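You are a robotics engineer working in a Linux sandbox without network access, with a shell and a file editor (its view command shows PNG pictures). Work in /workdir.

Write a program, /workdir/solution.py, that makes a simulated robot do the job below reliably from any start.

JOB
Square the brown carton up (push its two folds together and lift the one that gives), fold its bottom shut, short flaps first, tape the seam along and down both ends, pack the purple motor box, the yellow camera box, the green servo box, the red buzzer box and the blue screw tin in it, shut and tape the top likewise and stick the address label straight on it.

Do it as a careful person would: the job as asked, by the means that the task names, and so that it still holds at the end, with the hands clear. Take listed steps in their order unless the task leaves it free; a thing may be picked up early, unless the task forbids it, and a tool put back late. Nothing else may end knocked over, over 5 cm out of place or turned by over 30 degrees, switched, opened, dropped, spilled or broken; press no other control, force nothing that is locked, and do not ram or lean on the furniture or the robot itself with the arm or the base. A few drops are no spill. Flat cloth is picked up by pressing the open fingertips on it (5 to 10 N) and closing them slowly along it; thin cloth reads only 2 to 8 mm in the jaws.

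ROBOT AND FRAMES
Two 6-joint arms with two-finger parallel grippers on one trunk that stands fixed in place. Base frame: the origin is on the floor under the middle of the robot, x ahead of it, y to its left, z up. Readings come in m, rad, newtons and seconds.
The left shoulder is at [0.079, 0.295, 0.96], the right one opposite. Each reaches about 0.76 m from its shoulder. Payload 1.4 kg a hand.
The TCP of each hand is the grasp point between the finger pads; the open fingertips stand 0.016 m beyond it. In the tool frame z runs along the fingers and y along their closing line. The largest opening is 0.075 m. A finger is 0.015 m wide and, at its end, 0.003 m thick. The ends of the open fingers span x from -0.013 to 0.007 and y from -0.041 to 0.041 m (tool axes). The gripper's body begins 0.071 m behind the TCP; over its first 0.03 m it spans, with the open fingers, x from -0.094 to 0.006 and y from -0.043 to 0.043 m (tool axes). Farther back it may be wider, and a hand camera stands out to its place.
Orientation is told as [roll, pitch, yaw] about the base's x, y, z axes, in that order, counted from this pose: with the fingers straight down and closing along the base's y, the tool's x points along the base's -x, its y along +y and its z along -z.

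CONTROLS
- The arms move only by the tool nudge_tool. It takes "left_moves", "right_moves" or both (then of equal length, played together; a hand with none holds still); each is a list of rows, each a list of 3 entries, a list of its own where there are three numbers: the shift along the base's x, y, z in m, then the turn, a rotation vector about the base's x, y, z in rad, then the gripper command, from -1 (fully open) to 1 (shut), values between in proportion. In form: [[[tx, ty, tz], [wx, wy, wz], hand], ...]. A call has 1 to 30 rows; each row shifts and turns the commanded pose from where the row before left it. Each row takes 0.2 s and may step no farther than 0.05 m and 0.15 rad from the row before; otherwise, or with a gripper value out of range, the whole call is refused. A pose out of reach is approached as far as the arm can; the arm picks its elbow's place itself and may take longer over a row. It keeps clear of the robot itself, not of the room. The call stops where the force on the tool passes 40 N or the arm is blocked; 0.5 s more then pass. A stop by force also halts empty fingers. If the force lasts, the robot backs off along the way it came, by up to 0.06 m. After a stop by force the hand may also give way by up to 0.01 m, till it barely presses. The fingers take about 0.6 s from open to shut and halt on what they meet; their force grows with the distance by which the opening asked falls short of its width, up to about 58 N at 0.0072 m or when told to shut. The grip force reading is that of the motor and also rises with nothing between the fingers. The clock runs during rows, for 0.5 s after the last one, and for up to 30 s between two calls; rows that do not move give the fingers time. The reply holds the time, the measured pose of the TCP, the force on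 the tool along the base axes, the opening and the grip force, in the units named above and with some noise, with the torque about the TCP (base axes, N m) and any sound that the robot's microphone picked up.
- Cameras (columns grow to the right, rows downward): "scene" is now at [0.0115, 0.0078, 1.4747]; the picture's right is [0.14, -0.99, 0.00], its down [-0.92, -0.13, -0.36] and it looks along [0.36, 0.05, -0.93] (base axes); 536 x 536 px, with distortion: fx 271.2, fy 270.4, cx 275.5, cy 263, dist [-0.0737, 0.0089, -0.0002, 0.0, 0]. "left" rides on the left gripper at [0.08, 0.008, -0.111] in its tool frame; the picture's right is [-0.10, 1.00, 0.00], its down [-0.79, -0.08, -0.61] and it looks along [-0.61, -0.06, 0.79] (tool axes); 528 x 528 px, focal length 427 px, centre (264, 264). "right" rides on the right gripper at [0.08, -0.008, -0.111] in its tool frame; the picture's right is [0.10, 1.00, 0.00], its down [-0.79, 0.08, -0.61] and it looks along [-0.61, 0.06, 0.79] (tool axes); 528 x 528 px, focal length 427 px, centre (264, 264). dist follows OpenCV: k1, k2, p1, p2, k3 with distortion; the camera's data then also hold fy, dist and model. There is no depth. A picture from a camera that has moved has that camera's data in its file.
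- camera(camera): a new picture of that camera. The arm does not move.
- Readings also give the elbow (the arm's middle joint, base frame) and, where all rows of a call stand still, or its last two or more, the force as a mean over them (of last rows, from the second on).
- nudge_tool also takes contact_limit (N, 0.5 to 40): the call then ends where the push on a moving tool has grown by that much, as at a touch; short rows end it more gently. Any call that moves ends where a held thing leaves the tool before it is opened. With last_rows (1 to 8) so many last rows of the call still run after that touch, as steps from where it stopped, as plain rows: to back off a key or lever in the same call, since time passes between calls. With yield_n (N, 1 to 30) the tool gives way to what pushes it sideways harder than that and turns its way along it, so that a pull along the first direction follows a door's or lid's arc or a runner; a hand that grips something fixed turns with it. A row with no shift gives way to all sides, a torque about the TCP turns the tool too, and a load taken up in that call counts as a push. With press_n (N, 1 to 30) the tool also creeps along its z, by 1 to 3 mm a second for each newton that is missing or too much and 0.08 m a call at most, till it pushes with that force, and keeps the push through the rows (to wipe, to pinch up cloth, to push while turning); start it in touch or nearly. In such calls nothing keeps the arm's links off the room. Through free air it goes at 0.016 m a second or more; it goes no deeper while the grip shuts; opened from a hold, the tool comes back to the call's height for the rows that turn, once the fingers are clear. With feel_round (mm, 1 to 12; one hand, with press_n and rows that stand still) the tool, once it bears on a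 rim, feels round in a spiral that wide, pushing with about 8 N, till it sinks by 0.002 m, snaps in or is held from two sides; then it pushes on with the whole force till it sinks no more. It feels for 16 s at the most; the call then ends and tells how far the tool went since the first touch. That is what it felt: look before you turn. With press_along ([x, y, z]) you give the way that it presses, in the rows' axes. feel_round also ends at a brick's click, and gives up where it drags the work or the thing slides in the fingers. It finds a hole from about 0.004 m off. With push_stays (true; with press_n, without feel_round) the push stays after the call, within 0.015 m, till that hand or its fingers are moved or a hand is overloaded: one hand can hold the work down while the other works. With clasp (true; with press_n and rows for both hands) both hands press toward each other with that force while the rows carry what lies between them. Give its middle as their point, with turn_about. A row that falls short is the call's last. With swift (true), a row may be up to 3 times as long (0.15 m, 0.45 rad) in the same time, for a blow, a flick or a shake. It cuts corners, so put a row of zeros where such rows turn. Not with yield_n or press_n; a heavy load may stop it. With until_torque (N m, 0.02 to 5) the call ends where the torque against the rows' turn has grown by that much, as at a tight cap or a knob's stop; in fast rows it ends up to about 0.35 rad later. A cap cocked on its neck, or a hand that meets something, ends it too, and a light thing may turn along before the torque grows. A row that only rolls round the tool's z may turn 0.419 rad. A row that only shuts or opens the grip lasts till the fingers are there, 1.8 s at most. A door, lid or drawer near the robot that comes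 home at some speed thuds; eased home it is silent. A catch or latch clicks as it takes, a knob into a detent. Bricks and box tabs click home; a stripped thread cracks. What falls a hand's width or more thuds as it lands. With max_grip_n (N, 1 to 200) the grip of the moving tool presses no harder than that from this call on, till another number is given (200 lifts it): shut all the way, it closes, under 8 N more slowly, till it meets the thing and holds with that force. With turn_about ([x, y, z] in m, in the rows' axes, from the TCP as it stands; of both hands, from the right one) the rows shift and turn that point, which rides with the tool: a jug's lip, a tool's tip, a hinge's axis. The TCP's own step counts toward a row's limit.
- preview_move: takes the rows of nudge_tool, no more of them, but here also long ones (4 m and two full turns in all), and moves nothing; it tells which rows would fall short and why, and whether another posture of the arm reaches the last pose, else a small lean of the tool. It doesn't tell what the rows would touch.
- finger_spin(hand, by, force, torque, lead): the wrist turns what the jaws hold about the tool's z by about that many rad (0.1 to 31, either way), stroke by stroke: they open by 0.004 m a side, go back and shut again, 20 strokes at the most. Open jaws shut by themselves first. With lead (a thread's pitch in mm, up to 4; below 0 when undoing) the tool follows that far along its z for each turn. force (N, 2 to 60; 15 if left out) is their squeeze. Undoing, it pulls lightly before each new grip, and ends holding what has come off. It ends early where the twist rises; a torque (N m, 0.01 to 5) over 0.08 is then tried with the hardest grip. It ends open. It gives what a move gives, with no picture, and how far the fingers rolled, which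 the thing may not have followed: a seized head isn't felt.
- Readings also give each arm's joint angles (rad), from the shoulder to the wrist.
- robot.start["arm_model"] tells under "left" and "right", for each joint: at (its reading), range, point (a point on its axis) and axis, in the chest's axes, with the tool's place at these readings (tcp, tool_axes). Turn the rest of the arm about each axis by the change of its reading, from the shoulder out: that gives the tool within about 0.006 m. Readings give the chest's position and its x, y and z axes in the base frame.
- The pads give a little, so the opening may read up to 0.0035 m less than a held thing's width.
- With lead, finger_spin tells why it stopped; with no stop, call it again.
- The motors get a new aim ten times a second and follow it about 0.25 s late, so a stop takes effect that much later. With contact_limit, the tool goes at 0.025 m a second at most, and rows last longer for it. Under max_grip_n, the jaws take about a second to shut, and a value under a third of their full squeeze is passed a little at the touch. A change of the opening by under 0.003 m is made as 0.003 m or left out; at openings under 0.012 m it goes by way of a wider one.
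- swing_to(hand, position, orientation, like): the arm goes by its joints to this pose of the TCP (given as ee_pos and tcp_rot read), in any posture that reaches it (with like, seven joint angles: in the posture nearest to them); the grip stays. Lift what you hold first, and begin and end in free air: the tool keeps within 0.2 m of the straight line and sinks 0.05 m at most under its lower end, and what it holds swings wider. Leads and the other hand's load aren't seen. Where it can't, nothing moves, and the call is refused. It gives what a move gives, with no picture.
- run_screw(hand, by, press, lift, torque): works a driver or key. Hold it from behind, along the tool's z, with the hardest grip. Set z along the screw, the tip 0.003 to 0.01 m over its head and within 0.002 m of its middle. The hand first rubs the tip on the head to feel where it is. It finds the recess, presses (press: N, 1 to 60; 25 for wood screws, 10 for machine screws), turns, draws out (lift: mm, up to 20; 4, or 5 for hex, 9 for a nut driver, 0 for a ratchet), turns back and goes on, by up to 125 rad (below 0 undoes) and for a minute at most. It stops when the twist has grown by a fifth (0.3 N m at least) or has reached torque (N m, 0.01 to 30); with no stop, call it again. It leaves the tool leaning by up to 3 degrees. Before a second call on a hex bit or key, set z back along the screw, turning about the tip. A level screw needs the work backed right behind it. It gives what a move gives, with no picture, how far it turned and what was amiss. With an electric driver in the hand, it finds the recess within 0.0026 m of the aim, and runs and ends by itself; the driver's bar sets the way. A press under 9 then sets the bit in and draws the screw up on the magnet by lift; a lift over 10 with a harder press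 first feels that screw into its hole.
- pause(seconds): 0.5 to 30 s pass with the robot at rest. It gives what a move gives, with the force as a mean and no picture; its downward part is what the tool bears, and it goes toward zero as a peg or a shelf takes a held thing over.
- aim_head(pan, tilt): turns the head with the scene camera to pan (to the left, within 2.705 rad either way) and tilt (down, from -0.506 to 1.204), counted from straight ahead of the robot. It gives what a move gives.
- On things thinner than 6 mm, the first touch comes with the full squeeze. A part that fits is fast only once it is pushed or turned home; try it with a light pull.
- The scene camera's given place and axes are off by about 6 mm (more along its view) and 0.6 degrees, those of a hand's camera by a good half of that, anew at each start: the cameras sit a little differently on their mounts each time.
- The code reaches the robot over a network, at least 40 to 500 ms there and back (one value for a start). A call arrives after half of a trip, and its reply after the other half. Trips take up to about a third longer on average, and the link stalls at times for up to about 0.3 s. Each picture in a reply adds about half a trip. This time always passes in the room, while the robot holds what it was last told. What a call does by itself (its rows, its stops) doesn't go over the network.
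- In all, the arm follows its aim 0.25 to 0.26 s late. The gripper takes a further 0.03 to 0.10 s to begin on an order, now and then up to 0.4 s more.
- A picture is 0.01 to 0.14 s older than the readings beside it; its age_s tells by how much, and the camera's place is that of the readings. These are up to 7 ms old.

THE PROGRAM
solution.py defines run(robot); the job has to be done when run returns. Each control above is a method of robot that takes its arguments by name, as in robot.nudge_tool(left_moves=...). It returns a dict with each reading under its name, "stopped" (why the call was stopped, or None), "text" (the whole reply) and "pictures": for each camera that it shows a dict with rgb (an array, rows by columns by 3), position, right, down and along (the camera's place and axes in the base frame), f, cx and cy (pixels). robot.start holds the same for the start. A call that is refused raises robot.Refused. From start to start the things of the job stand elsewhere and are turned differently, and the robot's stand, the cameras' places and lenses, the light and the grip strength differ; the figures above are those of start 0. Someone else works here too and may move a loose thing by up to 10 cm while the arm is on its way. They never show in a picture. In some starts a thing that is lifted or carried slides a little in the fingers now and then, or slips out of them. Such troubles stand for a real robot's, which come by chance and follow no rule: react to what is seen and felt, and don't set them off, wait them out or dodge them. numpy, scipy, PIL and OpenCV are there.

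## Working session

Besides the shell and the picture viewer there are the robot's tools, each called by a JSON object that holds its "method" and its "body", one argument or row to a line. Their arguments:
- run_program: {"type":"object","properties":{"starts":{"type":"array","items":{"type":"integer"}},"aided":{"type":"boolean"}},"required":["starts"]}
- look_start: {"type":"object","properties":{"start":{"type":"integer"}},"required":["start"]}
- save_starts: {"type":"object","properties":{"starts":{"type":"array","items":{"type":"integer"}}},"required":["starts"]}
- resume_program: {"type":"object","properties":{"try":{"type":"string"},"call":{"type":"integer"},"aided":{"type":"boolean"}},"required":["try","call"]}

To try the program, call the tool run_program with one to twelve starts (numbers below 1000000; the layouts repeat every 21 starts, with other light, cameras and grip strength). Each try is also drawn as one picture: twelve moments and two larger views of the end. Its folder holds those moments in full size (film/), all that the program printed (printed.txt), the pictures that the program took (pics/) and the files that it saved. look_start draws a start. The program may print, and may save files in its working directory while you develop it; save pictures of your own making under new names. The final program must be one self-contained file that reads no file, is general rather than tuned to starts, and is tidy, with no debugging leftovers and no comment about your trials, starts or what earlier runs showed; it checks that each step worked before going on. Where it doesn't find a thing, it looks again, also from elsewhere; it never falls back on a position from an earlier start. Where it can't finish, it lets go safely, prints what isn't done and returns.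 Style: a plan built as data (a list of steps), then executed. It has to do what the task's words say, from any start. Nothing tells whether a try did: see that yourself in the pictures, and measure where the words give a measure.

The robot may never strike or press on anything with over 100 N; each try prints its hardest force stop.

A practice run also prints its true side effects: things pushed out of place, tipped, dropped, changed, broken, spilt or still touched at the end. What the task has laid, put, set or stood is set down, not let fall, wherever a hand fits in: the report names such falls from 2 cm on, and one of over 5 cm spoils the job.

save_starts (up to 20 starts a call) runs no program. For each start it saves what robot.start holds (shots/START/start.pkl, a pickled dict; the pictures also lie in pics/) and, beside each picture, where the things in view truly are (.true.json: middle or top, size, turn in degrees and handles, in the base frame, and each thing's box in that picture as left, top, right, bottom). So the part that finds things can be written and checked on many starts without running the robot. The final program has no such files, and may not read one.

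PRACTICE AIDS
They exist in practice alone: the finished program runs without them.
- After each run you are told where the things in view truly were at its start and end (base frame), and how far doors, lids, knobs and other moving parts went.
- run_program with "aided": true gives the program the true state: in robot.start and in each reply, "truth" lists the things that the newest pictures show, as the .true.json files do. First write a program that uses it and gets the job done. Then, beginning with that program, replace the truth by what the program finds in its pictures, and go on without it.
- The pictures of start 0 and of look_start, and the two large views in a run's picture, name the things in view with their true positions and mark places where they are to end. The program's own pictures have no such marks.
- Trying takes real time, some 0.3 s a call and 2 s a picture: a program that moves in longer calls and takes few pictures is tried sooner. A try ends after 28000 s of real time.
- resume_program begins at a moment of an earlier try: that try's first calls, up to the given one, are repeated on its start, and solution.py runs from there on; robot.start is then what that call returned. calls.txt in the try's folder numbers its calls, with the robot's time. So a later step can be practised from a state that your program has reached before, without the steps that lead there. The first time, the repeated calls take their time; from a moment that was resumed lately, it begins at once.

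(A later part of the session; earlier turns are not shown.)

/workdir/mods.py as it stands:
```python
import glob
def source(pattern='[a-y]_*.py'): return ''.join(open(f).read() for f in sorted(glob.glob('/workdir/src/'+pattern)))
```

```bash
cd /workdir; cat src/d_pictures.py src/e_things.py
```

```text
# ---------------------------------------------------------------------------------------------------------------------
# Pictures, and fitting the outlines of solids to them
# ---------------------------------------------------------------------------------------------------------------------

# Middle and half width of the hue (degrees), least and most saturation, least and most brightness.
COLOURS = {
    'purple': (278, 28, 0.25, 1.1, 0.06, 9),
    'yellow': (52, 11, 0.52, 1.1, 0.15, 9),
    'green': (135, 28, 0.36, 1.1, 0.08, 9),
    'red': (1, 12, 0.48, 1.1, 0.12, 9),
    'blue': (217, 22, 0.40, 1.1, 0.08, 9),
    'card': (31, 11, 0.30, 0.72, 0.18, 9),
    'tape': (31, 11, 0.60, 1.1, 0.12, 9),
    'white': (0, 360, -1, 0.25, 0.72, 9),
    'dark': (0, 360, -1, 0.33, -1, 0.40),
    'table': (120, 45, 0.11, 0.42, 0.15, 9),
}
TABLE_TINT = vec(0.81, 1, 0.78)                         # every picture's colour cast is set right by the table's green

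Solid = namedtuple('Solid', 'colour corners')           # a prism; corners are two rings, (2, sides, 3)
Fit = namedtuple('Fit', 'values match seen')            # match: 0 to 1; seen: the share of the outline in view


def ramp(value, edge, width):
    return np.clip((value - edge) / width + 0.5, 0, 1)


class Picture:
    def __init__(self, name, data, joints):
        self.name, self.joints, self.rgb = name, joints, data['rgb']
        axes = Rotation.from_matrix(np.array([data['right'], data['down'], data['along']], float).T).as_matrix()
        self.reading = self.p, self.R = np.array(data['position'], float), axes
        self.focus, self.middle = vec(data['f'], data.get('fy', data['f'])), vec(data['cx'], data['cy'])
        self.bulge = np.array(data.get('dist', [0, 0]), float)[:2]
        self.clear = np.ones(self.rgb.shape[:2], np.float32)
        self.develop(cv2.GaussianBlur(self.rgb.astype(np.float32), (0, 0), 0.6))
        for _ in range(2):
            table = self.image[(self.likeness('table') > 0.5) & (self.rgb.max(2) < 250)][::5]
            if len(table) > 1000:
                self.develop(self.image * TABLE_TINT / np.median(table / table[:, 1:2], 0))

    def develop(self, image):
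        self.image = (image / np.percentile(image.max(2)[::2, ::2], 97)).astype(np.float32)
        self.hsv, self.maps = cv2.cvtColor(self.image, cv2.COLOR_RGB2HSV), {}

    def project(self, points):
        seen = (points - self.p) @ self.R
        x = np.clip(seen[..., :2] / np.maximum(seen[..., 2:], 0.01), -2, 2)
        r2 = (x * x).sum(-1, keepdims=True)
        return x * (1 + self.bulge[0] * r2 + self.bulge[1] * r2 * r2) * self.focus + self.middle

    def rays(self, pixels):
        x = bent = (pixels - self.middle) / self.focus
        for _ in range(8):
            r2 = (x * x).sum(-1, keepdims=True)
            x = bent / (1 + self.bulge[0] * r2 + self.bulge[1] * r2 * r2)
        return x @ self.R[:, :2].T + self.R[:, 2]

    def on_level(self, pixels, z):
        rays = self.rays(pixels)
        return self.p + rays * (z - self.p[2]) / np.minimum(rays[..., 2:], -0.01)

    def likeness(self, colour):
        """How well each pixel matches a colour, 0 to 1."""
        if colour not in self.maps:
            hue, width, pale, vivid, dim, bright = COLOURS[colour]
            h, s, v = np.moveaxis(self.hsv, 2, 0)
            self.maps[colour] = (ramp(-np.abs(wrap(h - hue)), -width, 6) * ramp(s, pale, 0.08) * ramp(-s, -vivid, 0.08)
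                                 * ramp(v, dim, 0.08) * ramp(-v, -bright, 0.1)).astype(np.float32)
        return self.maps[colour]

    def hide(self, centres, radii):
        """Marks what lies behind the hull of some balls as unseen."""
        front = (centres - self.p) @ self.R[:, 2] > radii + 0.012
        if front.any():
            rim = heading(np.arange(0, 360, 30)) @ self.R.T
            pixels = self.project(centres[front, None] + radii[front, None, None] * rim).reshape(-1, 2)
            cv2.fillConvexPoly(self.clear, cv2.convexHull(pixels.round().astype(np.int32)), 0)


def sample(image, pixels):
    pixels = np.atleast_2d(pixels).astype(np.float32)
    shape = pixels.shape[:-1]
    pixels = pixels.reshape(len(pixels), -1, 2)
    return cv2.remap(image, pixels[..., 0], pixels[..., 1], cv2.INTER_LINEAR).reshape(shape + image.shape[2:])


def block(colour, box):
    signs = np.array([[(x, y, z) for x, y in ((-1, -1), (1, -1), (1, 1), (-1, 1))] for z in (-1, 1)])
    return Solid(colour, box.centre + (signs * box.half) @ box.axes.T)


def drum(colour, centre, axes, radius, height):
    ring = heading(np.arange(0, 360, 12)) * radius * 1.003
    return Solid(colour, centre + np.array([ring - Z * height / 2, ring + Z * height / 2]) @ axes.T)


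def faces(corners):
    """Outward normals and a point of each face: the sides, then the two ends."""
    low, high = corners
    normals = np.cross(np.roll(low, -1, 0) - low, high - low)
    up = np.cross(low[1] - low[0], low[2] - low[1])
    normals, points = unit(np.vstack([normals, -up, up])), np.vstack([low, low[0], high[0]])
    return normals * np.sign(((points - corners.mean((0, 1))) * normals).sum(1))[:, None], points


def entry(corners, eye, rays):
    """Where along each ray it enters a solid; infinite where it misses."""
    normals, points = faces(corners)
    slope = rays @ normals.T + 1e-12
    t = ((points - eye) * normals).sum(1) / slope
    enter, leave = np.where(slope < 0, t, 0).max(1), np.where(slope > 0, t, np.inf).min(1)
    return np.where(enter < leave, enter, np.inf)


class Outline:
    """Points along the edges that bound the coloured solids in one picture. Solids of no colour only hide others."""

    def __init__(self, solids, picture):
        rows, first = [], 0
        for index, (colour, corners) in enumerate(solids):
            k, (normals, points) = corners.shape[1], faces(corners)
            front, pixels = ((picture.p - points) * normals).sum(1) > 0, picture.project(corners.reshape(-1, 3))
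            for i in range(k if colour else 0):
                j = (i + 1) % k
                for a, b, face in ((i, j, k), (k + i, k + j, k + 1), (j, k + j, j)):
                    if front[i] != front[face]:
                        count = norm(pixels[a] - pixels[b]) / (3 if picture.name == 'scene' else 7)
                        count = min(int(count + 0.4 + 0.3 * (i % 3)), 80)
                        rows += [(index, first + a, first + b, (n + 0.5) / count) for n in range(count)]
            first += 2 * k
        rows = np.array(rows).reshape(-1, 4)
        owner, self.a, self.b = rows[:, :3].T.astype(int)
        self.u = rows[:, 3:]
        points = self.points(solids)
        pixels = picture.project(points)
        normals = unit(picture.project(self.points(solids, 0.01)) - pixels + 1e-9)[:, ::-1] * (1, -1)
        middles = picture.project(np.array([solid.corners.mean((0, 1)) for solid in solids]))
        normals *= np.sign(((pixels - middles[owner]) * normals).sum(1))[:, None]
        rays, beside = points - picture.p, picture.rays(pixels + 2 * normals)
        colours = np.array([solid.colour or '' for solid in solids])[owner]
        bare, shown, outer = (np.ones(len(rows), bool) for _ in range(3))
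        for index, (colour, corners) in enumerate(solids):
            free = (owner == index) | (entry(corners, picture.p, rays) > 1 - 0.001 / norm(rays))
            bare, shown = bare & (free | (not colour)), shown & free
            outer &= (colours != colour) | np.isinf(entry(corners, picture.p, beside))
        if len(rows):
            shown &= (rays @ picture.R[:, 2] > 0.04) & (sample(picture.clear, pixels - 3 * normals) > 0.9)
            shown &= sample(picture.clear, pixels + 3 * normals) > 0.9
        self.seen = shown.sum() / max(bare.sum(), 1)
        self.a, self.b, self.u = self.a[shown], self.b[shown], self.u[shown]
        self.pixels, self.normals, self.colours, self.outer = pixels[shown], normals[shown], colours[shown], outer[shown]

    def points(self, solids, ahead=0.0):
        corners = np.concatenate([solid.corners.reshape(-1, 3) for solid in solids])
        return corners[self.a] + (corners[self.b] - corners[self.a]) * (self.u + ahead)

    def offsets(self, solids, picture):
        """How far (px) each point has moved outwards since the outline was drawn."""
        return ((picture.project(self.points(solids)) - self.pixels) * self.normals).sum(1)

    def evidence(self, picture, reach):
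        """For each point and each half pixel across the outline: the contrast, and how much it looks like its edge."""
        across = np.arange(-2 * reach - 4, 2 * reach + 5) / 2
        pixels = self.pixels[:, None] + across[:, None] * self.normals[:, None]
        if not len(pixels):
            return np.zeros((2, 0, len(across) - 8))
        along = self.normals[:, None, ::-1] * (1, -1) * (0.7 if picture.name == 'scene' else 1.5)
        shade = sum(sample(picture.image, pixels + k * along) for k in (-1, 0, 1)) / 3
        contrast = norm(shade[:, 6:-2] - shade[:, 2:-6])
        like = np.zeros(pixels.shape[:2])
        for colour in set(self.colours):
            like[self.colours == colour] = sample(picture.likeness(colour), pixels[self.colours == colour])
        inside, outside = like[:, :-8], like[:, 8:]
        crest = np.minimum(contrast / (cv2.dilate(contrast, np.ones((1, 7))) + 1e-6), 1) ** 4
        fitting = np.where(self.outer[:, None], inside * (1 - 0.6 * outside), 0.6 * np.minimum(inside + outside, 1))
        return np.array([contrast, contrast ** 2 / (contrast ** 2 + 0.07 ** 2) * crest * fitting])


def agreement(solids, picture):
    """How much of the edges and the area of the coloured solids shows in a picture, less what does not."""
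    area, colour = np.zeros_like(picture.clear), solids[0].colour
    for solid in solids:
        pixels = picture.project(solid.corners.reshape(-1, 3)).round().astype(np.int32)
        cv2.fillConvexPoly(area, cv2.convexHull(pixels), int(solid.colour == colour))
    edges = Outline(solids, picture).evidence(picture, 1)[1].max(1)
    return (edges - 0.3).sum() + (area * picture.clear * (picture.likeness(colour) - 0.5)).sum() / 20


def linearise(stage, values, spread):
    """The outlines at some values, and how their points move (px) with each value, in units of its spread."""
    solids, pictures = stage(values)
    outlines = [Outline(solids, picture) for picture in pictures]
    columns = []
    for change in np.diag(spread * 0.01):
        solids, pictures = stage(values + change)
        columns.append(np.concatenate([o.offsets(solids, p) for o, p in zip(outlines, pictures)]) / 0.01)
    return outlines, stage(values)[1], np.array(columns).T


def best_shift(slopes, scores, prior, width):
    """Searches the change of the values that lays the most points on edges, by a shrinking cloud of guesses."""
    rng, size, reach = np.random.default_rng(1), slopes.shape[1], scores.shape[1] // 2
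    mean, cloud = np.zeros(size), np.eye(size) * width ** 2
    for _ in range(14):
        blur = np.clip(0.7 * np.sqrt(np.median(((slopes @ cloud) * slopes).sum(1))), 1, 16)
        soft = np.tanh(cv2.GaussianBlur(scores, (int(3 * blur) * 2 + 1, 1), blur) * blur ** 0.7)
        guesses = rng.multivariate_normal(mean, cloud, 150 * size)
        where = np.clip((2 * guesses @ slopes.T).round().astype(int) + reach, 0, 2 * reach)
        merit = 0.6 * soft[np.arange(len(slopes)), where].sum(1) - ((guesses - prior) ** 2).sum(1) / 2
        elite = guesses[np.argsort(-merit)[:12 * size]]
        mean, cloud = elite.mean(0), 0.75 * np.atleast_2d(np.cov(elite.T)) + 0.25 * cloud
    return mean


def fit(stage, expected, spread, searches=(1, 0.4), polishes=(2, 1.2), start=None):
    """Finds the values for which stage(values), a pair of solids and pictures, shows the best matching outlines."""
    expected, spread = np.array(expected, float), np.array(spread, float)
    values = expected if start is None else start
    for width in searches:
        outlines, pictures, slopes = linearise(stage, values, spread)
        if len(slopes) < 8:
            return Fit(values, 0.0, 0.0)
        reach = int(np.clip(2.5 * width * np.percentile(norm(slopes), 90), 4, 70))
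        scores = np.vstack([o.evidence(p, reach)[1] for o, p in zip(outlines, pictures)])
        some = slice(None, None, 1 + len(slopes) // 900)
        values = values + spread * best_shift(slopes[some], scores[some], (expected - values) / spread, width)
    for scale in polishes:
        outlines, pictures, slopes = linearise(stage, values, spread)
        if len(slopes) < 8:
            return Fit(values, 0.0, 0.0)
        reach = int(2 * scale + 1)
        contrast, scores = np.concatenate([o.evidence(p, reach) for o, p in zip(outlines, pictures)], 1)
        across, rows = np.arange(-2 * reach, 2 * reach + 1) / 2, np.arange(len(slopes))
        peak = (scores / (1 + (across / (2 * scale)) ** 2))[:, 1:-1].argmax(1) + 1
        left, top, right = (contrast[rows, peak + k] for k in (-1, 0, 1))
        found = across[peak] + np.clip((right - left) / np.maximum(2 * top - left - right, 1e-6), -2, 2) / 4
        outer, change = np.concatenate([o.outer for o in outlines]), np.zeros(len(values))
        for _ in range(6):
            near = scores[rows, peak] / (1 + ((found - slopes @ change) / (0.6 * scale)) ** 2)
            weighted = slopes.T * near * np.where(outer, 1.0, 0.5)
            change = np.linalg.solve(weighted @ slopes + np.eye(len(values)),
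                                     weighted @ found + (expected - values) / spread)
        values = values + spread * change
    return Fit(values, near[outer].sum() / max(outer.sum(), 8), max(o.seen for o in outlines))


# ---------------------------------------------------------------------------------------------------------------------
# The things on the table
# ---------------------------------------------------------------------------------------------------------------------

TIN, RED, YELLOW = 'blue screw tin', 'red buzzer box', 'yellow camera box'
GREEN, PURPLE = 'green servo box', 'purple motor box'
SIZES = {TIN: vec(0.043, 0.043, 0.032), RED: vec(0.052, 0.028, 0.026), YELLOW: vec(0.042, 0.042, 0.036),
         GREEN: vec(0.050, 0.030, 0.034), PURPLE: vec(0.045, 0.045, 0.048)}
LABEL = vec(0.114, 0.076, 0.0004)

# The tape gun in its own frame: x to the nose, y to its back, z along the roller.
ROLLER, ROLL = vec(0.143, -0.052, 0), vec(0.036, 0.0085, 0)
GUN_BALLS = np.array([(x, -0.017, 0, 0.019) for x in (-0.14, -0.11, -0.08, -0.05)]
                     + [(*(ROLL + 0.03 * heading(a)), 0.034) for a in range(0, 360, 60)]
                     + [(x, y, z, 0.014) for x, y in ((0.144, -0.053), (0.134, -0.035), (0.11, -0.04))
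                        for z in (-0.016, 0.016)])

# The carton in its own frame: x along the seams, z along the walls' height.
LENGTH, WIDTH, FLAP, CARD = 0.22, 0.15, 0.076, 0.003
HALF = vec(0.1135, 0.078, 0.0475)                       # outside, with the flaps shut
LONG_HINGE, SHORT_HINGE = 0.045, 0.042


class Thing:
    """Something that stands at a place (x, y, yaw), with its middle at some height over the table. It shows from
    above as a patch of its colour and area around its mark; turns are the yaws worth trying on such a patch."""

    height, mark, turns = 0.0, np.zeros(3), (0, 90)
    doubt = vec(0.008, 0.008, 8)

    def __init__(self, place=(0, 0, 0)):
        self.place = np.array(place, float)

    def changed(self, **changes):
        other = copy.deepcopy(self)
        other.__dict__.update(changes)
        return other

    def pose(self):
        return vec(*self.place[:2], TABLE + self.height), yawed(self.place[2])

    def part(self, centre, half):
        p, R = self.pose()
        return Box(p + R @ centre, R, np.array(half))

    def yaws(self, long_side):
        return long_side + np.array(self.turns)

    def solids(self):
        return [block(self.colour, box) for box in self.boxes()]

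    def balls(self, radius=0.012):
        """Centres and radii of balls spread over the thing."""
        centres = [box.centre + grid(*(np.linspace(-h, h, 1 + int(h / 0.012)) * (h >= 0.012) for h in box.half)).T
                   @ box.axes.T for box in self.boxes()]
        return np.concatenate(centres), np.full(sum(map(len, centres)), radius)

    def surroundings(self, radius):
        """Balls over the ground under and around the thing."""
        centres, radii = self.balls(radius)
        return level(centres, TABLE + 0.02), radii

    def credit(self, picture):
        """How well details other than the outline agree with a picture, up to about 1."""
        return 1.0


class Bench(Thing):
    colour, area, height, mark, doubt = 'table', 0.45, -0.04, Z * 0.04, vec(0.015, 0.015, 1)
    half = vec(0.313, 0.45, 0.04)

    def yaws(self, long_side):
        return [0]

    def boxes(self):
        return [self.part(np.zeros(3), self.half)]

    def solids(self):
        return [block(self.colour, self.part(Z * 0.039, self.half - Z * 0.039))]

    def neighbour(self):
        """The space of the things on the next bench."""
        return self.part(vec(0.2, -self.half[1] - 0.3, 0.03), (0.3, 0.24, 0.06))

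    def room(self, points):
        """How far points are inside the top's edges."""
        p, R = self.pose()
        return (self.half - np.abs((points - p) @ R))[..., :2].min(-1)


class Board(Thing):
    """The sheet of instructions that leans at the back; its place is the middle of its lower edge."""

    colour, area, mark, doubt = 'white', 0.09, vec(0.07, 0, 0.13), vec(0.02, 0.02, 5)
    width, length, lean = 0.42, 0.302, 28.6

    def yaws(self, long_side):
        return [-8, 8]

    def boxes(self):
        p, R = self.pose()
        R = R @ about(Y, self.lean)
        return [Box(p + R @ vec(0.002, 0, self.length / 2), R, vec(0.002, self.width / 2, self.length / 2)),
                self.part(vec(0.12, 0, 0.06), vec(0.06, self.width / 2, 0.06))]

    def solids(self):
        return [block('white', self.boxes()[0])]


class Item(Thing):
    turns = (0, 45, 90)

    def __init__(self, name):
        super().__init__()
        self.size, self.round, self.colour = SIZES[name], name == TIN, name.split()[0]
        self.height, self.mark, self.area = self.size[2] / 2, Z * self.size[2] / 4, 1.3 * self.size[0] * self.size[1]

    def boxes(self):
        return [self.part(np.zeros(3), self.size / 2)]

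    def solids(self):
        return [drum(self.colour, *self.pose(), self.size[0] / 2, self.size[2])] if self.round else super().solids()


class Feeder(Thing):
    """The label feeder. Its place is that of the label, with x towards the label's free end."""

    colour, area, height, loaded = 'white', LABEL[0] * LABEL[1], 0.0752, True

    def yaws(self, long_side):
        return [180 + wrap(long_side, 180)]

    def boxes(self):
        body = self.part(vec(-0.026, 0, -0.038), vec(0.061, 0.062, 0.0375))
        return [body] + [self.part(np.zeros(3), LABEL / 2)] * self.loaded

    def solids(self):
        return [block(colour, box) for colour, box in zip((None, 'white'), self.boxes())]


class Label(Thing):
    """The label on the shut carton."""

    colour, height = 'white', 2 * HALF[2] + 0.001

    def boxes(self):
        return [self.part(np.zeros(3), LABEL / 2)]


class Gun(Thing):
    colour, area, height, mark, turns = 'tape', 0.008, 0.029, ROLL + Z * 0.01, range(0, 360, 24)

    def boxes(self):
        return [self.part(ROLL, (0.05, 0.05, 0.029)), self.part(vec(-0.08, -0.018, -0.007), (0.074, 0.012, 0.022)),
                self.part(vec(0.12, -0.04, 0), (0.036, 0.024, 0.029))]

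    def solids(self):
        return gun_solids(*self.pose())


def gun_solids(p, R):
    return [drum('tape', p + R @ (ROLL + Z * 0.001), R, 0.054, 0.0485),
            drum('red', p + R @ (ROLL + Z * 0.0253), R, 0.037, 0.002),
            block('red', Box(p + R @ vec(-0.0884, -0.018, 0.0005), R, vec(0.0645, 0.0095, 0.015))),
            drum('dark', p + R @ ROLLER, R, 0.0115, 0.0525)]


class Carton(Thing):
    """The carton. While it lies on a long wall, its place is that wall's middle. skew is the angle at the fold that
    gives (90 when square). flaps holds the angles (0 straight on, 90 shut) of the flaps at -z and at +z, each in the
    order of the walls at -y, +x, +y and -x. When it stands, +z is the upper end."""

    colour, doubt = 'card', vec(0.008, 0.008, 3)

    def __init__(self):
        super().__init__()
        self.lying, self.skew, self.flaps = True, 2.0, np.zeros((2, 4))

    @property
    def height(self):
        return 0.004 if self.lying else 0.048 if self.flaps[0, 0] > 80 else LONG_HINGE + FLAP

    @property
    def mark(self):
        return vec(-cos(self.skew), 0, sin(self.skew)) * WIDTH / 2 * self.lying

    @property
    def area(self):
        return 0.09 if self.lying else 0.06

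    def yaws(self, long_side):
        return long_side + vec(0, 180) if self.skew < 10 else self.place[2] + np.arange(-80, 81, 20)

    def pose(self):
        p, R = super().pose()
        return (p + R @ self.mark, R @ about(X, 90)) if self.lying else (p, R)

    def credit(self, picture):
        """The flat carton shows which way round it lies by the dark slots between its upper flaps."""
        if self.skew > 10:
            return 1.0
        p, R = Thing.pose(self)
        x, y = np.meshgrid(np.linspace(-0.009, 0.009, 13), np.outer((-1, 1), np.linspace(0.055, 0.11, 8)))
        shade = sample(picture.image, picture.project(p + np.stack([x + LENGTH / 2 - WIDTH, y, 0 * x + 0.006], -1) @ R.T))
        return 0.7 + np.median(1 - shade[..., 0].min(1) / shade[..., 0].max(1))

    def side(self, direction):
        """Index, upper hinge and outward normal of the wall that faces most nearly in a direction."""
        walls = self.boxes()[::3]
        i = int(np.argmax([wall.axes[:, 2] @ direction for wall in walls]))
        return i, walls[i].centre + Z * walls[i].half[0], walls[i].axes[:, 2]

    def tape_shares(self, picture):
        """How much of the upper seam, and of its run down the near wall, is more vivid than the card beside it."""
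        middle, along = self.pose()[0], self.side(-X)[2]
        seam = middle + HALF[2] * Z + times(np.linspace(-0.1, 0.1, 11), along)
        leg = middle + HALF[0] * along + times(np.linspace(0.016, 0.04, 4), Z)
        lanes = times(vec(0, 0.05, -0.05), np.cross(Z, along))
        vivid = [sample(picture.hsv, picture.project(points[:, None] + lanes))[..., 1] for points in (seam, leg)]
        return [np.mean(lane[:, 0] - lane[:, 1:].max(1) > 0.1) for lane in vivid]

    def with_flap(self, side, angle):
        other = self.changed()
        other.flaps[1, side] = angle
        return other

    def boxes(self):
        """Each wall, followed by its two flaps."""
        (p, R), across = self.pose(), heading(180 - self.skew) * WIDTH
        folds = [(X * LENGTH * a + across * b) / 2 for a, b in ((-1, -1), (1, -1), (1, 1), (-1, 1), (-1, -1))]
        plates = []
        for i, (a, b) in enumerate(zip(folds, folds[1:])):
            along, hinge = unit(b - a), SHORT_HINGE if i % 2 else LONG_HINGE
            out, half = vec(along[1], -along[0], 0), norm(b - a) / 2
            middle = (a + b) / 2 + out * (CARD / 2 + 0.0005 * (i % 2))
            plates.append(Box(p + R @ middle, R @ np.array([Z, along, out]).T, vec(hinge, half, CARD / 2)))
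            for end, angle in zip((-Z, Z), self.flaps[:, i]):
                up = end * cos(angle) - out * sin(angle)
                plates.append(Box(p + R @ (middle + end * hinge + up * FLAP / 2),
                                  R @ np.array([up, along, end * sin(angle) + out * cos(angle)]).T,
                                  vec(FLAP / 2, half - 0.0035, CARD / 2)))
        return plates
```

```bash
cd /workdir; cat dv.py; cat tail.py; cat x0.py; ls runs | tail -8; ls runs/096_start54; sed -n 1,200p runs/096_start54/printed.txt | cut -c1-220
```

```text
"""dev helpers: exec the modules, load calibration data, draw overlays"""
import mods,pickle,time,os
exec(mods.source(os.environ.get('MODS','[a-y]_*.py')))
np.set_printoptions(precision=4,suppress=True,linewidth=170)
class Fake:
    def __init__(s): s.start=pickle.load(open('/workdir/shots/0/start.pkl','rb'))
def truth_of(D):
    T={}
    for d in D:
        for t in d[3]: T[t['name']]=t
    return T
def true_things(T):
    o={n:vec(*T[n]['centre'][:2],T[n]['yaw']) for n in SIZES if n in T}
    for k,n,d in((CARTON,'brown carton',180),(FEEDER,'address label',-90),(GUN,'red tape gun',0)):
        if n in T: o[k]=vec(*T[n]['centre'][:2],T[n]['yaw']+d)
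    return o
def load(s):
    D=pickle.load(open(f'runs/085_start{s}/cal.pkl','rb')); g=Rig(Fake()); P=[]
    for n,d,j,t in D[:-1]:
        p=g.placed(Picture(n,d,j.get(n)))
        for h,a in g.arms.items(): a.hide_in(p,j[h],OPEN)
        P.append(p)
    return g,P,true_things(truth_of(D))
def errs(w,o,align=False):
    K=[k for k in o if k in w.things]; A=np.array([w[k].place for k in K]); B=np.array([o[k] for k in K]); a=0; t=0
    if align:
        a0,b0=A[:,:2].mean(0),B[:,:2].mean(0); u,v=A[:,:2]-a0,B[:,:2]-b0; a=np.degrees(np.arctan2((u[:,0]*v[:,1]-u[:,1]*v[:,0]).sum(),(u*v).sum())); A=np.c_[u@yawed(a)[:2,:2].T+b0,A[:,2]+a]
    return ' '.join(f"{k.split()[0][:3]} {d[0]*1000:.0f},{d[1]*1000:.0f},{0 if k==TIN else wrap(d[2],360 if k not in SIZES else 180 if k in(RED,GREEN) else 90):.0f}" for k,d in zip(K,A-B))
def draw(solids,pic,crop=None,k=2):
    x,y,w=crop or (0,0,pic.rgb.shape[0]); im=np.clip(cv2.resize(pic.image[y:y+w,x:x+w,::-1]*(0.6+0.4*pic.clear[y:y+w,x:x+w,None]),None,fx=k,fy=k,interpolation=cv2.INTER_CUBIC)*235,0,255).astype(np.uint8).copy(); o=Outline(solids,pic)
    for p,u in zip(o.pixels,o.outer): cv2.circle(im,tuple(int(v) for v in ((p-(x,y)+0.5)*k-0.5).round()),1,(255,0,255) if u else (255,255,0),-1)
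    return im
def sheet(ims,cols,size=None):
    if size: ims=[cv2.resize(i,(size,size*i.shape[0]//i.shape[1]),interpolation=cv2.INTER_AREA) for i in ims]
    ims=ims+[ims[0]*0]*(-len(ims)%cols); cv2.imwrite('/workdir/v/a.png',np.vstack([np.hstack(ims[i:i+cols]) for i in range(0,len(ims),cols)]))
def layout(s):
    W=pickle.load(open('/workdir/v/worlds.pkl','rb'))[s]; mk={BENCH:Bench,BOARD:Board,CARTON:Carton,GUN:Gun,FEEDER:Feeder}
    return World({k:(mk[k]() if k in mk else Item(k)).changed(place=p) for k,p in W.items()})
def topview(w,tag='',marks=(),S=400):
    im=np.full((int(0.66*S),int(1.1*S),3),255,np.uint8); px=lambda P:np.round(np.c_[(0.55-P[:,1])*S,(0.86-P[:,0])*S]).astype(np.int32)
    C={'table':(200,230,200),'card':(120,160,200),'purple':(160,40,140),'yellow':(0,220,220),'green':(0,150,0),'red':(0,0,220),'blue':(220,60,0),'tape':(0,120,220),'white':(190,190,190),'dark':(0,0,0),None:(60,60,60)}
    for t in sorted(w.things.values(),key=lambda t:t.height):
        for so in t.solids(): h=cv2.convexHull(px(so.corners.reshape(-1,3))); cv2.fillConvexPoly(im,h,C[so.colour]); cv2.polylines(im,[h],True,(70,70,70),1)
    for x in(.3,.5,.7):
        for y in(-.3,0,.3): cv2.drawMarker(im,tuple(int(v) for v in px(np.array([[x,y]]))[0]),(255,0,255),0,6)
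    for m in marks: cv2.circle(im,tuple(int(v) for v in px(np.array([m]))[0]),3,(0,0,0),-1)
    cv2.putText(im,str(tag),(5,20),0,0.6,(0,0,0),2); return im
import sys
class _L(pickle.Unpickler):
    def find_class(s,m,n): return globals()[n] if n in globals() and isinstance(globals()[n],type) and not m.startswith(('numpy','builtins','scipy','copyreg')) else super().find_class(m,n)
    def persistent_load(s,i): return None
def ck(name): return _L(open('/workdir/runs/'+name+'.pkl','rb')).load()
import json,pv
def pic_at(run,call,cell):
    f=pv.files('/workdir/runs/'+run)[call]; d=json.load(open(f[:-4]+'.json')); d['rgb']=cv2.imread(f)[...,::-1].copy()
    return cell.rig.placed(Picture('scene',d,None))
def pics_at(run,calls,cell,opening=0.0):
    """pictures with the arms hidden as far as the hand pictures tell"""
    F=pv.files('/workdir/runs/'+run); P=[]; Q={}
    for c in calls:
        f=F[c]; d=json.load(open(f[:-4]+'.json')); d['rgb']=cv2.imread(f)[...,::-1].copy(); n=f[:-4].split('_')[-1]
        p=Picture(n,d,None)
        if n!='scene':
            e=cell.rig.eye[n]; R=p.R@e[1].T; p.joints=Q[n]=Arm(n).joints(p.p-R@e[0],R)
        P.append(cell.rig.placed(p))
    for p in P:
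        for n,q in Q.items(): cell.rig.arms[n].hide_in(p,q+cell.rig.arms[n].slack(q),opening)
    return P


# ===== development tail (not part of the final program) =====
import pickle, sys, time, traceback
np.set_printoptions(precision=3, suppress=True, linewidth=200)
class Proxy:
    def __init__(s, robot): s.robot, s.start, s.n, s.truth, s.log = robot, robot.start, 0, {}, open('log.txt', 'w'); s.note(robot.start)
    def note(s, r):
        if r.get('truth') and r.get('pictures'): s.last = r['truth']; s.truth.update({t['name']: t for t in r['truth']})
    def tip(s, h, r):
        if not CELL[0]: return ''
        g = CELL[0].rig; g.reply.update(r); return ','.join(f'{v:.1f}' for v in (g.place_of(h) - Z * TABLE) * 1000)
    def __getattr__(s, k):
        def f(**a):
            st = [f'{x.name}:{x.lineno}' for x in traceback.extract_stack()[:-1] if x.filename.endswith('solution.py') and x.name not in ('run', 'carry_out', 'call', 'move', '<lambda>', '<listcomp>', 'go', 'picture', 'pictures', 'nudge', 'jaws')][-2:]
            r = getattr(s.robot, k)(**a); s.n += 1; s.note(r)
            x = {q: v for q, v in r.items() if 'heard' in q or 'reach' in q}
            F = ' '.join(f"{h[0]}F{np.round(r[h+'_ft_force']).astype(int)} o{r[h+'_opening']*1000:.1f} {s.tip(h, r)}" for h in SIDE if h + '_moves' in a)
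            print(s.n, f"{r.get('clock',0):.0f}", a.get('camera', k if k != 'nudge_tool' else len(a.get('left_moves') or a['right_moves'])), '/'.join(st), F, (r.get('stopped') or '')[:60], x or '', file=s.log, flush=True)
            if 'other arm' in str(x): print('   J', r['left_joint angles'], r['right_joint angles'], file=s.log)
            if (r.get('stopped') and 'contact_limit' not in a) or str(list(x.values())).replace('rip','').strip("[]', "): print('   !', s.n, st[-2:], (r.get('stopped') or '')[:70], str(list(x.values()))[:90] if x else '')
            return r
        return f
def carton_true(T):
    A = []; B = []; W = {'front': (-Y * 0.0765, X), 'back': (Y * 0.0765, -X), 'left': (X * 0.112, Y), 'right': (-X * 0.112, -Y)}
    for t in T:
        n = t['name'].split()
        if n[0] != 'brown' or len(n) < 4 or n[2] not in W: continue
        c, ax = W[n[2]]
        if n[3] == 'wall': a = c; b = t['centre']; ax = -Z
        else: s = -1 if n[3] == 'bottom' else 1; a = c + Z * s * (0.045 if n[2] in ('front', 'back') else 0.042); b = t['pivot']; ax = -s * ax
        for k in (-0.06, 0.06): A.append(a + k * ax); B.append(np.array(b) + k * np.array(t['axis']))
    if len(A) < 4: return None
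    A = np.array(A); B = np.array(B); R = Rotation.align_vectors(B - B.mean(0), A - A.mean(0))[0].as_matrix()
    return B.mean(0) - R @ A.mean(0), R
def tell(cell, look=False):
    P = cell.rig.robot; c = cell.world.things.get(CARTON)
    if look: cell.rig.call('camera', camera='scene')
    s = '' if not c else f'mine {c.place[0]:.3f},{c.place[1]:.3f},{c.place[2]:.0f} sk{c.skew:.0f} fl{c.flaps[1].round().astype(int)}'
    if P.truth:
        f = carton_true(P.last); t = P.truth['brown carton']
        if c and c.lying or not f: s += f" | true {t['centre'][:2]} {t['yaw']+180:.0f}"
        else: s += f" | true {f[0][0]:.3f},{f[0][1]:.3f},{f[0][2]:.3f},{bearing(f[1][:,0]):.0f} up{f[1][2,2]:.2f}"
        s += ' ' + ' '.join(f"{''.join(w[0] for w in t['name'][13:].split()[:2]).upper()}{t['now']:.0f}" for t in sorted(P.last, key=lambda t: t['name'][-9:]) if 'now' in t and abs(t['now']) > 0.5)
    return s
class Loader(pickle.Unpickler):
    def find_class(s, m, n): return globals()[n] if n in globals() and isinstance(globals()[n], type) and m == __name__ else super().find_class(m, n)
class Saver(pickle.Pickler):
    def persistent_id(s, o): return 'robot' if isinstance(o, Proxy) else None
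def save(cell, name):
    cell.rig.reply.pop('pictures', None)
    with open(f'{name}.pkl', 'wb') as f: Saver(f).dump((cell, cell.rig.robot.n, cell.rig.robot.truth))
_Trouble_init = Trouble.__init__
def _ti(s, *a):
    _Trouble_init(s, *a); print('   T', CELL[0].rig.robot.n, a[0][:70], [f'{x.name}:{x.lineno}' for x in traceback.extract_stack()[:-1] if x.filename.endswith('solution.py') and x.name not in ('run', 'carry_out', 'require', '__init__', 'best_of')][-3:])
Trouble.__init__ = _ti
CELL = [None]; FRESH_LAST = 99
def run(robot):
    P = Proxy(robot); sys.modules.setdefault(__name__, type(sys)(__name__)).__dict__.update(globals())
    resumed = robot.start['clock'] > 1; first, last = (FIRST, LAST) if resumed or not RESUME else (0, FRESH_LAST)
    if resumed:
        L = Loader(open('/workdir/runs/' + RESUME + '.pkl', 'rb')); L.persistent_load = lambda i: P
        cell, P.n, P.truth = L.load(); cell.rig.reply.update(robot.start); P.last = list(P.truth.values())
    else: cell = Cell(P)
    CELL[0] = cell
    if 'before' in globals() and resumed: before(cell)
    for i, step in enumerate(PLAN):
        if not first <= i <= last: continue
        t0 = time.process_time(); why = carry_out(cell, step)
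        print(f"[{i}] c{P.n} {cell.rig.reply['clock']:.0f}s cpu{time.process_time()-t0:.0f} {step.text[:22]}: {tell(cell)}", flush=True)
        if why: print('FAILED', why); save(cell, 'fail'); break
        save(cell, f's{i}')
    if 'after' in globals(): after(cell)
def _wrap_see(name):
    f=getattr(Cell,name)
    def g(s,*a,**k):
        DEPTH[0]+=1
        try: r=f(s,*a,**k)
        finally: DEPTH[0]-=1
        if not DEPTH[0]: n=s.rig.robot.n; print('   see',n,tell(s)); save(s,f'c{n}')
        return r
    setattr(Cell,name,g)
DEPTH=[0]; _wrap_see('see_carton'); _wrap_see('see_flap_pair')
095_start21
095_start25
095_start33
095_start40
096_start23
096_start29
096_start46
096_start54
c136.pkl
c180.pkl
c212.pkl
c48.pkl
c92.pkl
calls.txt
fail.pkl
film
film.png
log.txt
pics
printed.txt
s0.pkl
solution.py
[0] c47 116s cpu18 find the things and ca: mine 0.527,0.078,74 sk2 fl[0 0 0 0] | true [0.525, 0.079] 74 BW178 LW2
   see 48 mine 0.528,0.078,74 sk2 fl[0 0 0 0] | true [0.525, 0.079] 74 
   see 92 mine 0.539,0.088,73 sk2 fl[0 0 0 0] | true [0.537, 0.089] 73 
   see 136 mine 0.553,0.093,69 sk2 fl[0 0 0 0] | true [0.551, 0.094] 69 
   see 180 mine 0.604,-0.028,-19 sk50 fl[0 0 0 0] | true [0.551, 0.094] 69 LW40 LB2
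   T 180 no room because of the yellow camera box and the green servo box and t ['square_up:1713', 'push_carton:1694', 'need_room:1264']
   see 212 mine 0.602,-0.030,-19 sk48 fl[0 0 0 0] | true [0.549, 0.097] 70 LW37 LB2
   T 212 the carton cannot be pushed to a better place ['square_up:1713', 'push_carton:1681']
square the carton up: the carton cannot be pushed to a better place
   see 212 mine 0.602,-0.031,-19 sk48 fl[0 0 0 0] | true [0.549, 0.097] 70 LW37 LB2
   T 212 there is no room ['square_up:1713', 'push_carton:1694', 'need_room:1261']
square the carton up: there is no room
   see 212 mine 0.549,0.095,70 sk38 fl[0 0 0 0] | true [0.549, 0.097] 70 LW37 LB2
   T 212 no pose of the hand has the reach and the room ['square_up:1713', 'push_carton:1696']
square the carton up: no pose of the hand has the reach and the room
   see 212 mine 0.549,0.096,70 sk38 fl[0 0 0 0] | true [0.549, 0.097] 70 LW37 LB2
   T 212 no pose of the hand has the reach and the room ['square_up:1713', 'push_carton:1696']
square the carton up: no pose of the hand has the reach and the room
[1] c212 421s cpu23 square the carton up: mine 0.549,0.096,70 sk38 fl[0 0 0 0] | true [0.549, 0.097] 70 LW37 LB2
FAILED no pose of the hand has the reach and the room
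```

```bash
cd /workdir; sed -n 45,140p runs/096_start54/log.txt | cut -c1-200
```

```text
45 0 right get_ready:1482   
46 115 30 park:1299/travel:1277 rF[ 4 -2  3] o75.1 347.1,-407.7,283.4  
47 116 3 park:1299/travel:1277 rF[ 3 -2  2] o75.1 338.6,-420.5,295.4  
48 0 scene square_up:1704/look:1351   
49 134 18 approach_carton:1396/travel_both:1288 lF[0 0 2] o0.0 391.4,99.6,26.1 rF[ 1 -1  2] o0.0 470.0,-196.0,47.8  
50 0 scene approach_carton:1397/confirm:1375   
51 0 left approach_carton:1397/confirm:1375   
52 136 3 lift_fold:1594/hold_flap_down:1570 lF[0 0 3] o0.0 393.8,99.3,5.7  
53 137 1 lift_fold:1594/hold_flap_down:1570 lF[-3  2  2] o0.0 398.0,97.5,6.0  
54 138 1 lift_fold:1594/hold_flap_down:1570 lF[-3  3  3] o0.0 404.2,95.1,9.0  
55 138 1 lift_fold:1594/hold_flap_down:1570 lF[-2  2  2] o0.0 405.9,96.1,7.4  
56 139 1 lift_fold:1594/hold_flap_down:1570 lF[-2  2  3] o0.0 410.6,94.0,7.3  
57 141 5 lift_fold:1594/hold_flap_down:1572 lF[-3  3  5] o0.0 413.4,95.2,1.3  
58 144 10 lift_fold:1594/hold_flap_down:1573 lF[-2 -2  7] o0.0 412.6,94.6,-0.2  
59 145 3 lift_fold:1594/hold_flap_down:1568 lF[ 3 -2 -3] o0.0 405.8,95.9,4.9  
60 146 2 lift_fold:1594/hold_flap_down:1570 lF[ 2 -2 -3] o0.0 395.6,100.5,2.8  
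61 147 1 lift_fold:1594/hold_flap_down:1570 lF[ 0  1 -2] o0.0 398.5,96.7,8.7  
62 148 1 lift_fold:1594/hold_flap_down:1570 lF[-2  1  3] o0.0 402.2,95.7,10.4  
63 149 1 lift_fold:1594/hold_flap_down:1570 lF[-3  2  2] o0.0 406.9,96.7,10.3  
64 150 1 lift_fold:1594/hold_flap_down:1570 lF[-2  3  2] o0.0 408.5,95.1,7.2  
65 152 6 lift_fold:1594/hold_flap_down:1572 lF[-3  2  4] o0.0 413.5,95.4,1.4  
66 154 10 lift_fold:1594/hold_flap_down:1573 lF[ 0 -1  7] o0.0 411.9,95.0,-0.2  
67 156 3 lift_fold:1594/hold_flap_down:1568 lF[ 3 -2 -4] o0.0 408.4,94.5,7.4  
68 157 2 lift_fold:1594/hold_flap_down:1570 lF[ 2 -2 -3] o0.0 395.1,99.7,5.5  
69 158 1 lift_fold:1594/hold_flap_down:1570 lF[ 0  0 -4] o0.0 398.3,97.2,10.1  
70 159 1 lift_fold:1594/hold_flap_down:1570 lF[-2  2  0] o0.0 402.7,95.2,12.6  
71 160 1 lift_fold:1594/hold_flap_down:1570 lF[-2  3  2] o0.0 404.8,94.9,10.5  
72 160 1 lift_fold:1594/hold_flap_down:1570 lF[-2  2  3] o0.0 409.5,94.9,9.8  
73 162 6 lift_fold:1594/hold_flap_down:1572 lF[-5  2  9] o0.0 417.9,93.3,6.4  
74 165 10 lift_fold:1594/hold_flap_down:1573 lF[-6  1 16] o0.0 417.5,93.3,4.6  
75 167 4 lift_fold:1596/follow:546 rF[-1  1  2] o0.0 467.9,-195.4,18.2  
76 168 3 lift_fold:1596/follow:546 rF[0 0 3] o0.0 467.6,-187.8,3.7  
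77 169 3 square_up:1709/lift_fold:1600 rF[ -9 -12  17] o0.0 467.5,-175.2,0.4  
78 170 3 square_up:1709/lift_fold:1600 rF[ 3 -4 -4] o0.0 473.7,-175.4,10.8  
79 172 3 square_up:1709/lift_fold:1600 rF[ 5  0 -3] o0.0 476.2,-156.0,42.3  
80 173 4 square_up:1709/lift_fold:1600 rF[ 0  1 -3] o0.0 482.2,-145.0,66.4  
81 0 left square_up:1709/lift_fold:1603   
82 175 4 square_up:1709/lift_fold:1600 rF[ 0  0 -3] o0.0 484.2,-128.6,87.1  
83 177 4 square_up:1709/lift_fold:1600 rF[-1  0 -3] o0.0 489.5,-111.8,105.1  
84 178 4 square_up:1709/lift_fold:1600 rF[ 1  0 -3] o0.0 493.5,-93.8,117.9  
85 179 3 square_up:1709/lift_fold:1602 rF[-6 -2  1] o0.0 501.5,-71.5,131.8  
86 180 2 square_up:1709/lift_fold:1602 rF[-6 -1  1] o0.0 508.2,-48.3,136.9  
87 182 2 square_up:1709/lift_fold:1602 rF[-6 -1  0] o0.0 513.8,-25.9,138.3  
88 194 pause square_up:1709/lift_fold:1605   
89 198 16 square_up:1709/lift_fold:1610 rF[ 4  0 -1] o0.0 466.7,-183.4,112.5  
90 200 6 square_up:1709/lift_fold:1611 lF[ 2  0 -3] o0.0 395.5,95.3,38.0  
91 206 20 park:1297/travel_both:1288 lF[ 0 -1 -3] o0.0 342.5,422.4,292.9 rF[-1  0 -2] o0.0 342.8,-418.9,293.6  
92 0 scene square_up:1704/look:1351   
93 213 19 approach_carton:1396/travel_both:1288 lF[-3  2  2] o0.0 407.0,110.7,26.6 rF[0 0 1] o0.0 430.1,-170.2,40.8  
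94 0 scene approach_carton:1397/confirm:1375   
95 0 left approach_carton:1397/confirm:1375   
96 215 3 lift_fold:1594/hold_flap_down:1570 lF[0 1 2] o0.0 408.4,111.9,3.1  
97 216 1 lift_fold:1594/hold_flap_down:1570 lF[ 0  0 -4] o0.0 410.8,111.2,4.1  
98 217 1 lift_fold:1594/hold_flap_down:1570 lF[-1  0 -2] o0.0 417.1,109.5,7.5  
99 218 1 lift_fold:1594/hold_flap_down:1570 lF[-3  1  2] o0.0 419.4,108.7,8.6  
100 219 1 lift_fold:1594/hold_flap_down:1570 lF[-3  3  2] o0.0 422.5,107.3,8.2  
101 220 5 lift_fold:1594/hold_flap_down:1572 lF[-3  2  3] o0.0 427.1,107.5,2.2  
102 223 10 lift_fold:1594/hold_flap_down:1573 lF[ 2 -2  5] o0.0 424.5,106.7,-0.3  
103 224 4 lift_fold:1594/hold_flap_down:1568 lF[ 1 -1 -3] o0.0 419.4,109.7,5.5  
104 226 2 lift_fold:1594/hold_flap_down:1570 lF[ 3 -2 -3] o0.0 407.8,113.3,5.2  
105 226 1 lift_fold:1594/hold_flap_down:1570 lF[ 0  1 -3] o0.0 410.4,112.9,7.0  
106 227 1 lift_fold:1594/hold_flap_down:1570 lF[-2  2  1] o0.0 418.0,107.0,12.0  
107 228 1 lift_fold:1594/hold_flap_down:1570 lF[-3  1  2] o0.0 417.5,108.6,8.6  
108 229 1 lift_fold:1594/hold_flap_down:1570 lF[-4  3  4] o0.0 422.3,108.0,8.5  
109 231 6 lift_fold:1594/hold_flap_down:1572 lF[-5  1  8] o0.0 432.5,107.0,6.7  
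110 234 10 lift_fold:1594/hold_flap_down:1573 lF[0 0 5] o0.0 420.2,109.3,-3.2  
111 235 4 lift_fold:1594/hold_flap_down:1568 lF[ 2 -2 -4] o0.0 419.8,109.8,5.9  
112 236 2 lift_fold:1594/hold_flap_down:1570 lF[ 2 -1 -3] o0.0 409.1,113.2,4.8  
113 237 1 lift_fold:1594/hold_flap_down:1570 lF[ 1  2 -3] o0.0 412.6,110.0,10.5  
114 238 1 lift_fold:1594/hold_flap_down:1570 lF[-2  2  0] o0.0 415.3,109.4,12.1  
115 239 1 lift_fold:1594/hold_flap_down:1570 lF[-3  2  2] o0.0 418.2,108.6,11.3  
116 240 1 lift_fold:1594/hold_flap_down:1570 lF[-2  1  2] o0.0 422.5,107.3,11.2  
117 242 6 lift_fold:1594/hold_flap_down:1572 lF[-4  1  2] o0.0 425.8,110.7,0.1  
118 245 10 lift_fold:1594/hold_flap_down:1573 lF[ 0 -2  5] o0.0 421.5,110.5,-3.0  
119 246 4 lift_fold:1596/follow:546 rF[0 0 2] o0.0 428.2,-170.4,14.3  
120 247 2 lift_fold:1596/follow:546 rF[-4 -1  2] o0.0 429.9,-164.0,0.3  
121 249 3 square_up:1709/lift_fold:1600 rF[-5 -1  2] o0.0 435.9,-140.1,2.2  
122 250 3 square_up:1709/lift_fold:1600 rF[ 5  0 -2] o0.0 436.4,-139.8,20.7  
123 251 3 square_up:1709/lift_fold:1600 rF[ 4  0 -2] o0.0 441.3,-131.5,44.0  
124 253 3 square_up:1709/lift_fold:1600 rF[ 0  0 -4] o0.0 446.1,-120.2,67.6  
125 0 left square_up:1709/lift_fold:1603   
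126 254 3 square_up:1709/lift_fold:1600 rF[-1  0 -4] o0.0 448.8,-106.8,87.4  
127 256 3 square_up:1709/lift_fold:1600 rF[ 1 -1 -4] o0.0 455.0,-90.0,104.4  
128 257 3 square_up:1709/lift_fold:1600 rF[ 0  0 -3] o0.0 458.4,-71.2,116.9  
129 258 2 square_up:1709/lift_fold:1602 rF[-5 -2  0] o0.0 466.2,-50.8,132.4  
130 259 2 square_up:1709/lift_fold:1602 rF[-5 -1  1] o0.0 472.8,-30.8,136.0  
131 260 2 square_up:1709/lift_fold:1602 rF[-6 -2  1] o0.0 476.9,-10.0,138.0  
132 273 pause square_up:1709/lift_fold:1605   
133 277 16 square_up:1709/lift_fold:1610 rF[ 1  0 -2] o0.0 436.7,-162.9,107.2  
134 279 6 square_up:1709/lift_fold:1611 lF[ 3 -2 -3] o0.0 409.4,107.7,36.7  
135 284 20 park:1297/travel_both:1288 lF[ 0 -1 -3] o0.0 344.6,421.4,293.9 rF[ 1 -1 -1] o0.0 340.3,-417.5,297.3  
136 0 scene square_up:1704/look:1351   
137 291 19 approach_carton:1396/travel_both:1288 lF[ 0 -1  2] o0.0 422.8,125.2,25.6 rF[-1  0  2] o0.0 427.3,-157.0,45.7  
138 0 scene approach_carton:1397/confirm:1375   
139 0 left approach_carton:1397/confirm:1375   
140 294 3 lift_fold:1594/hold_flap_down:1570 lF[-2  2  3] o0.0 423.8,125.7,1.7  
```

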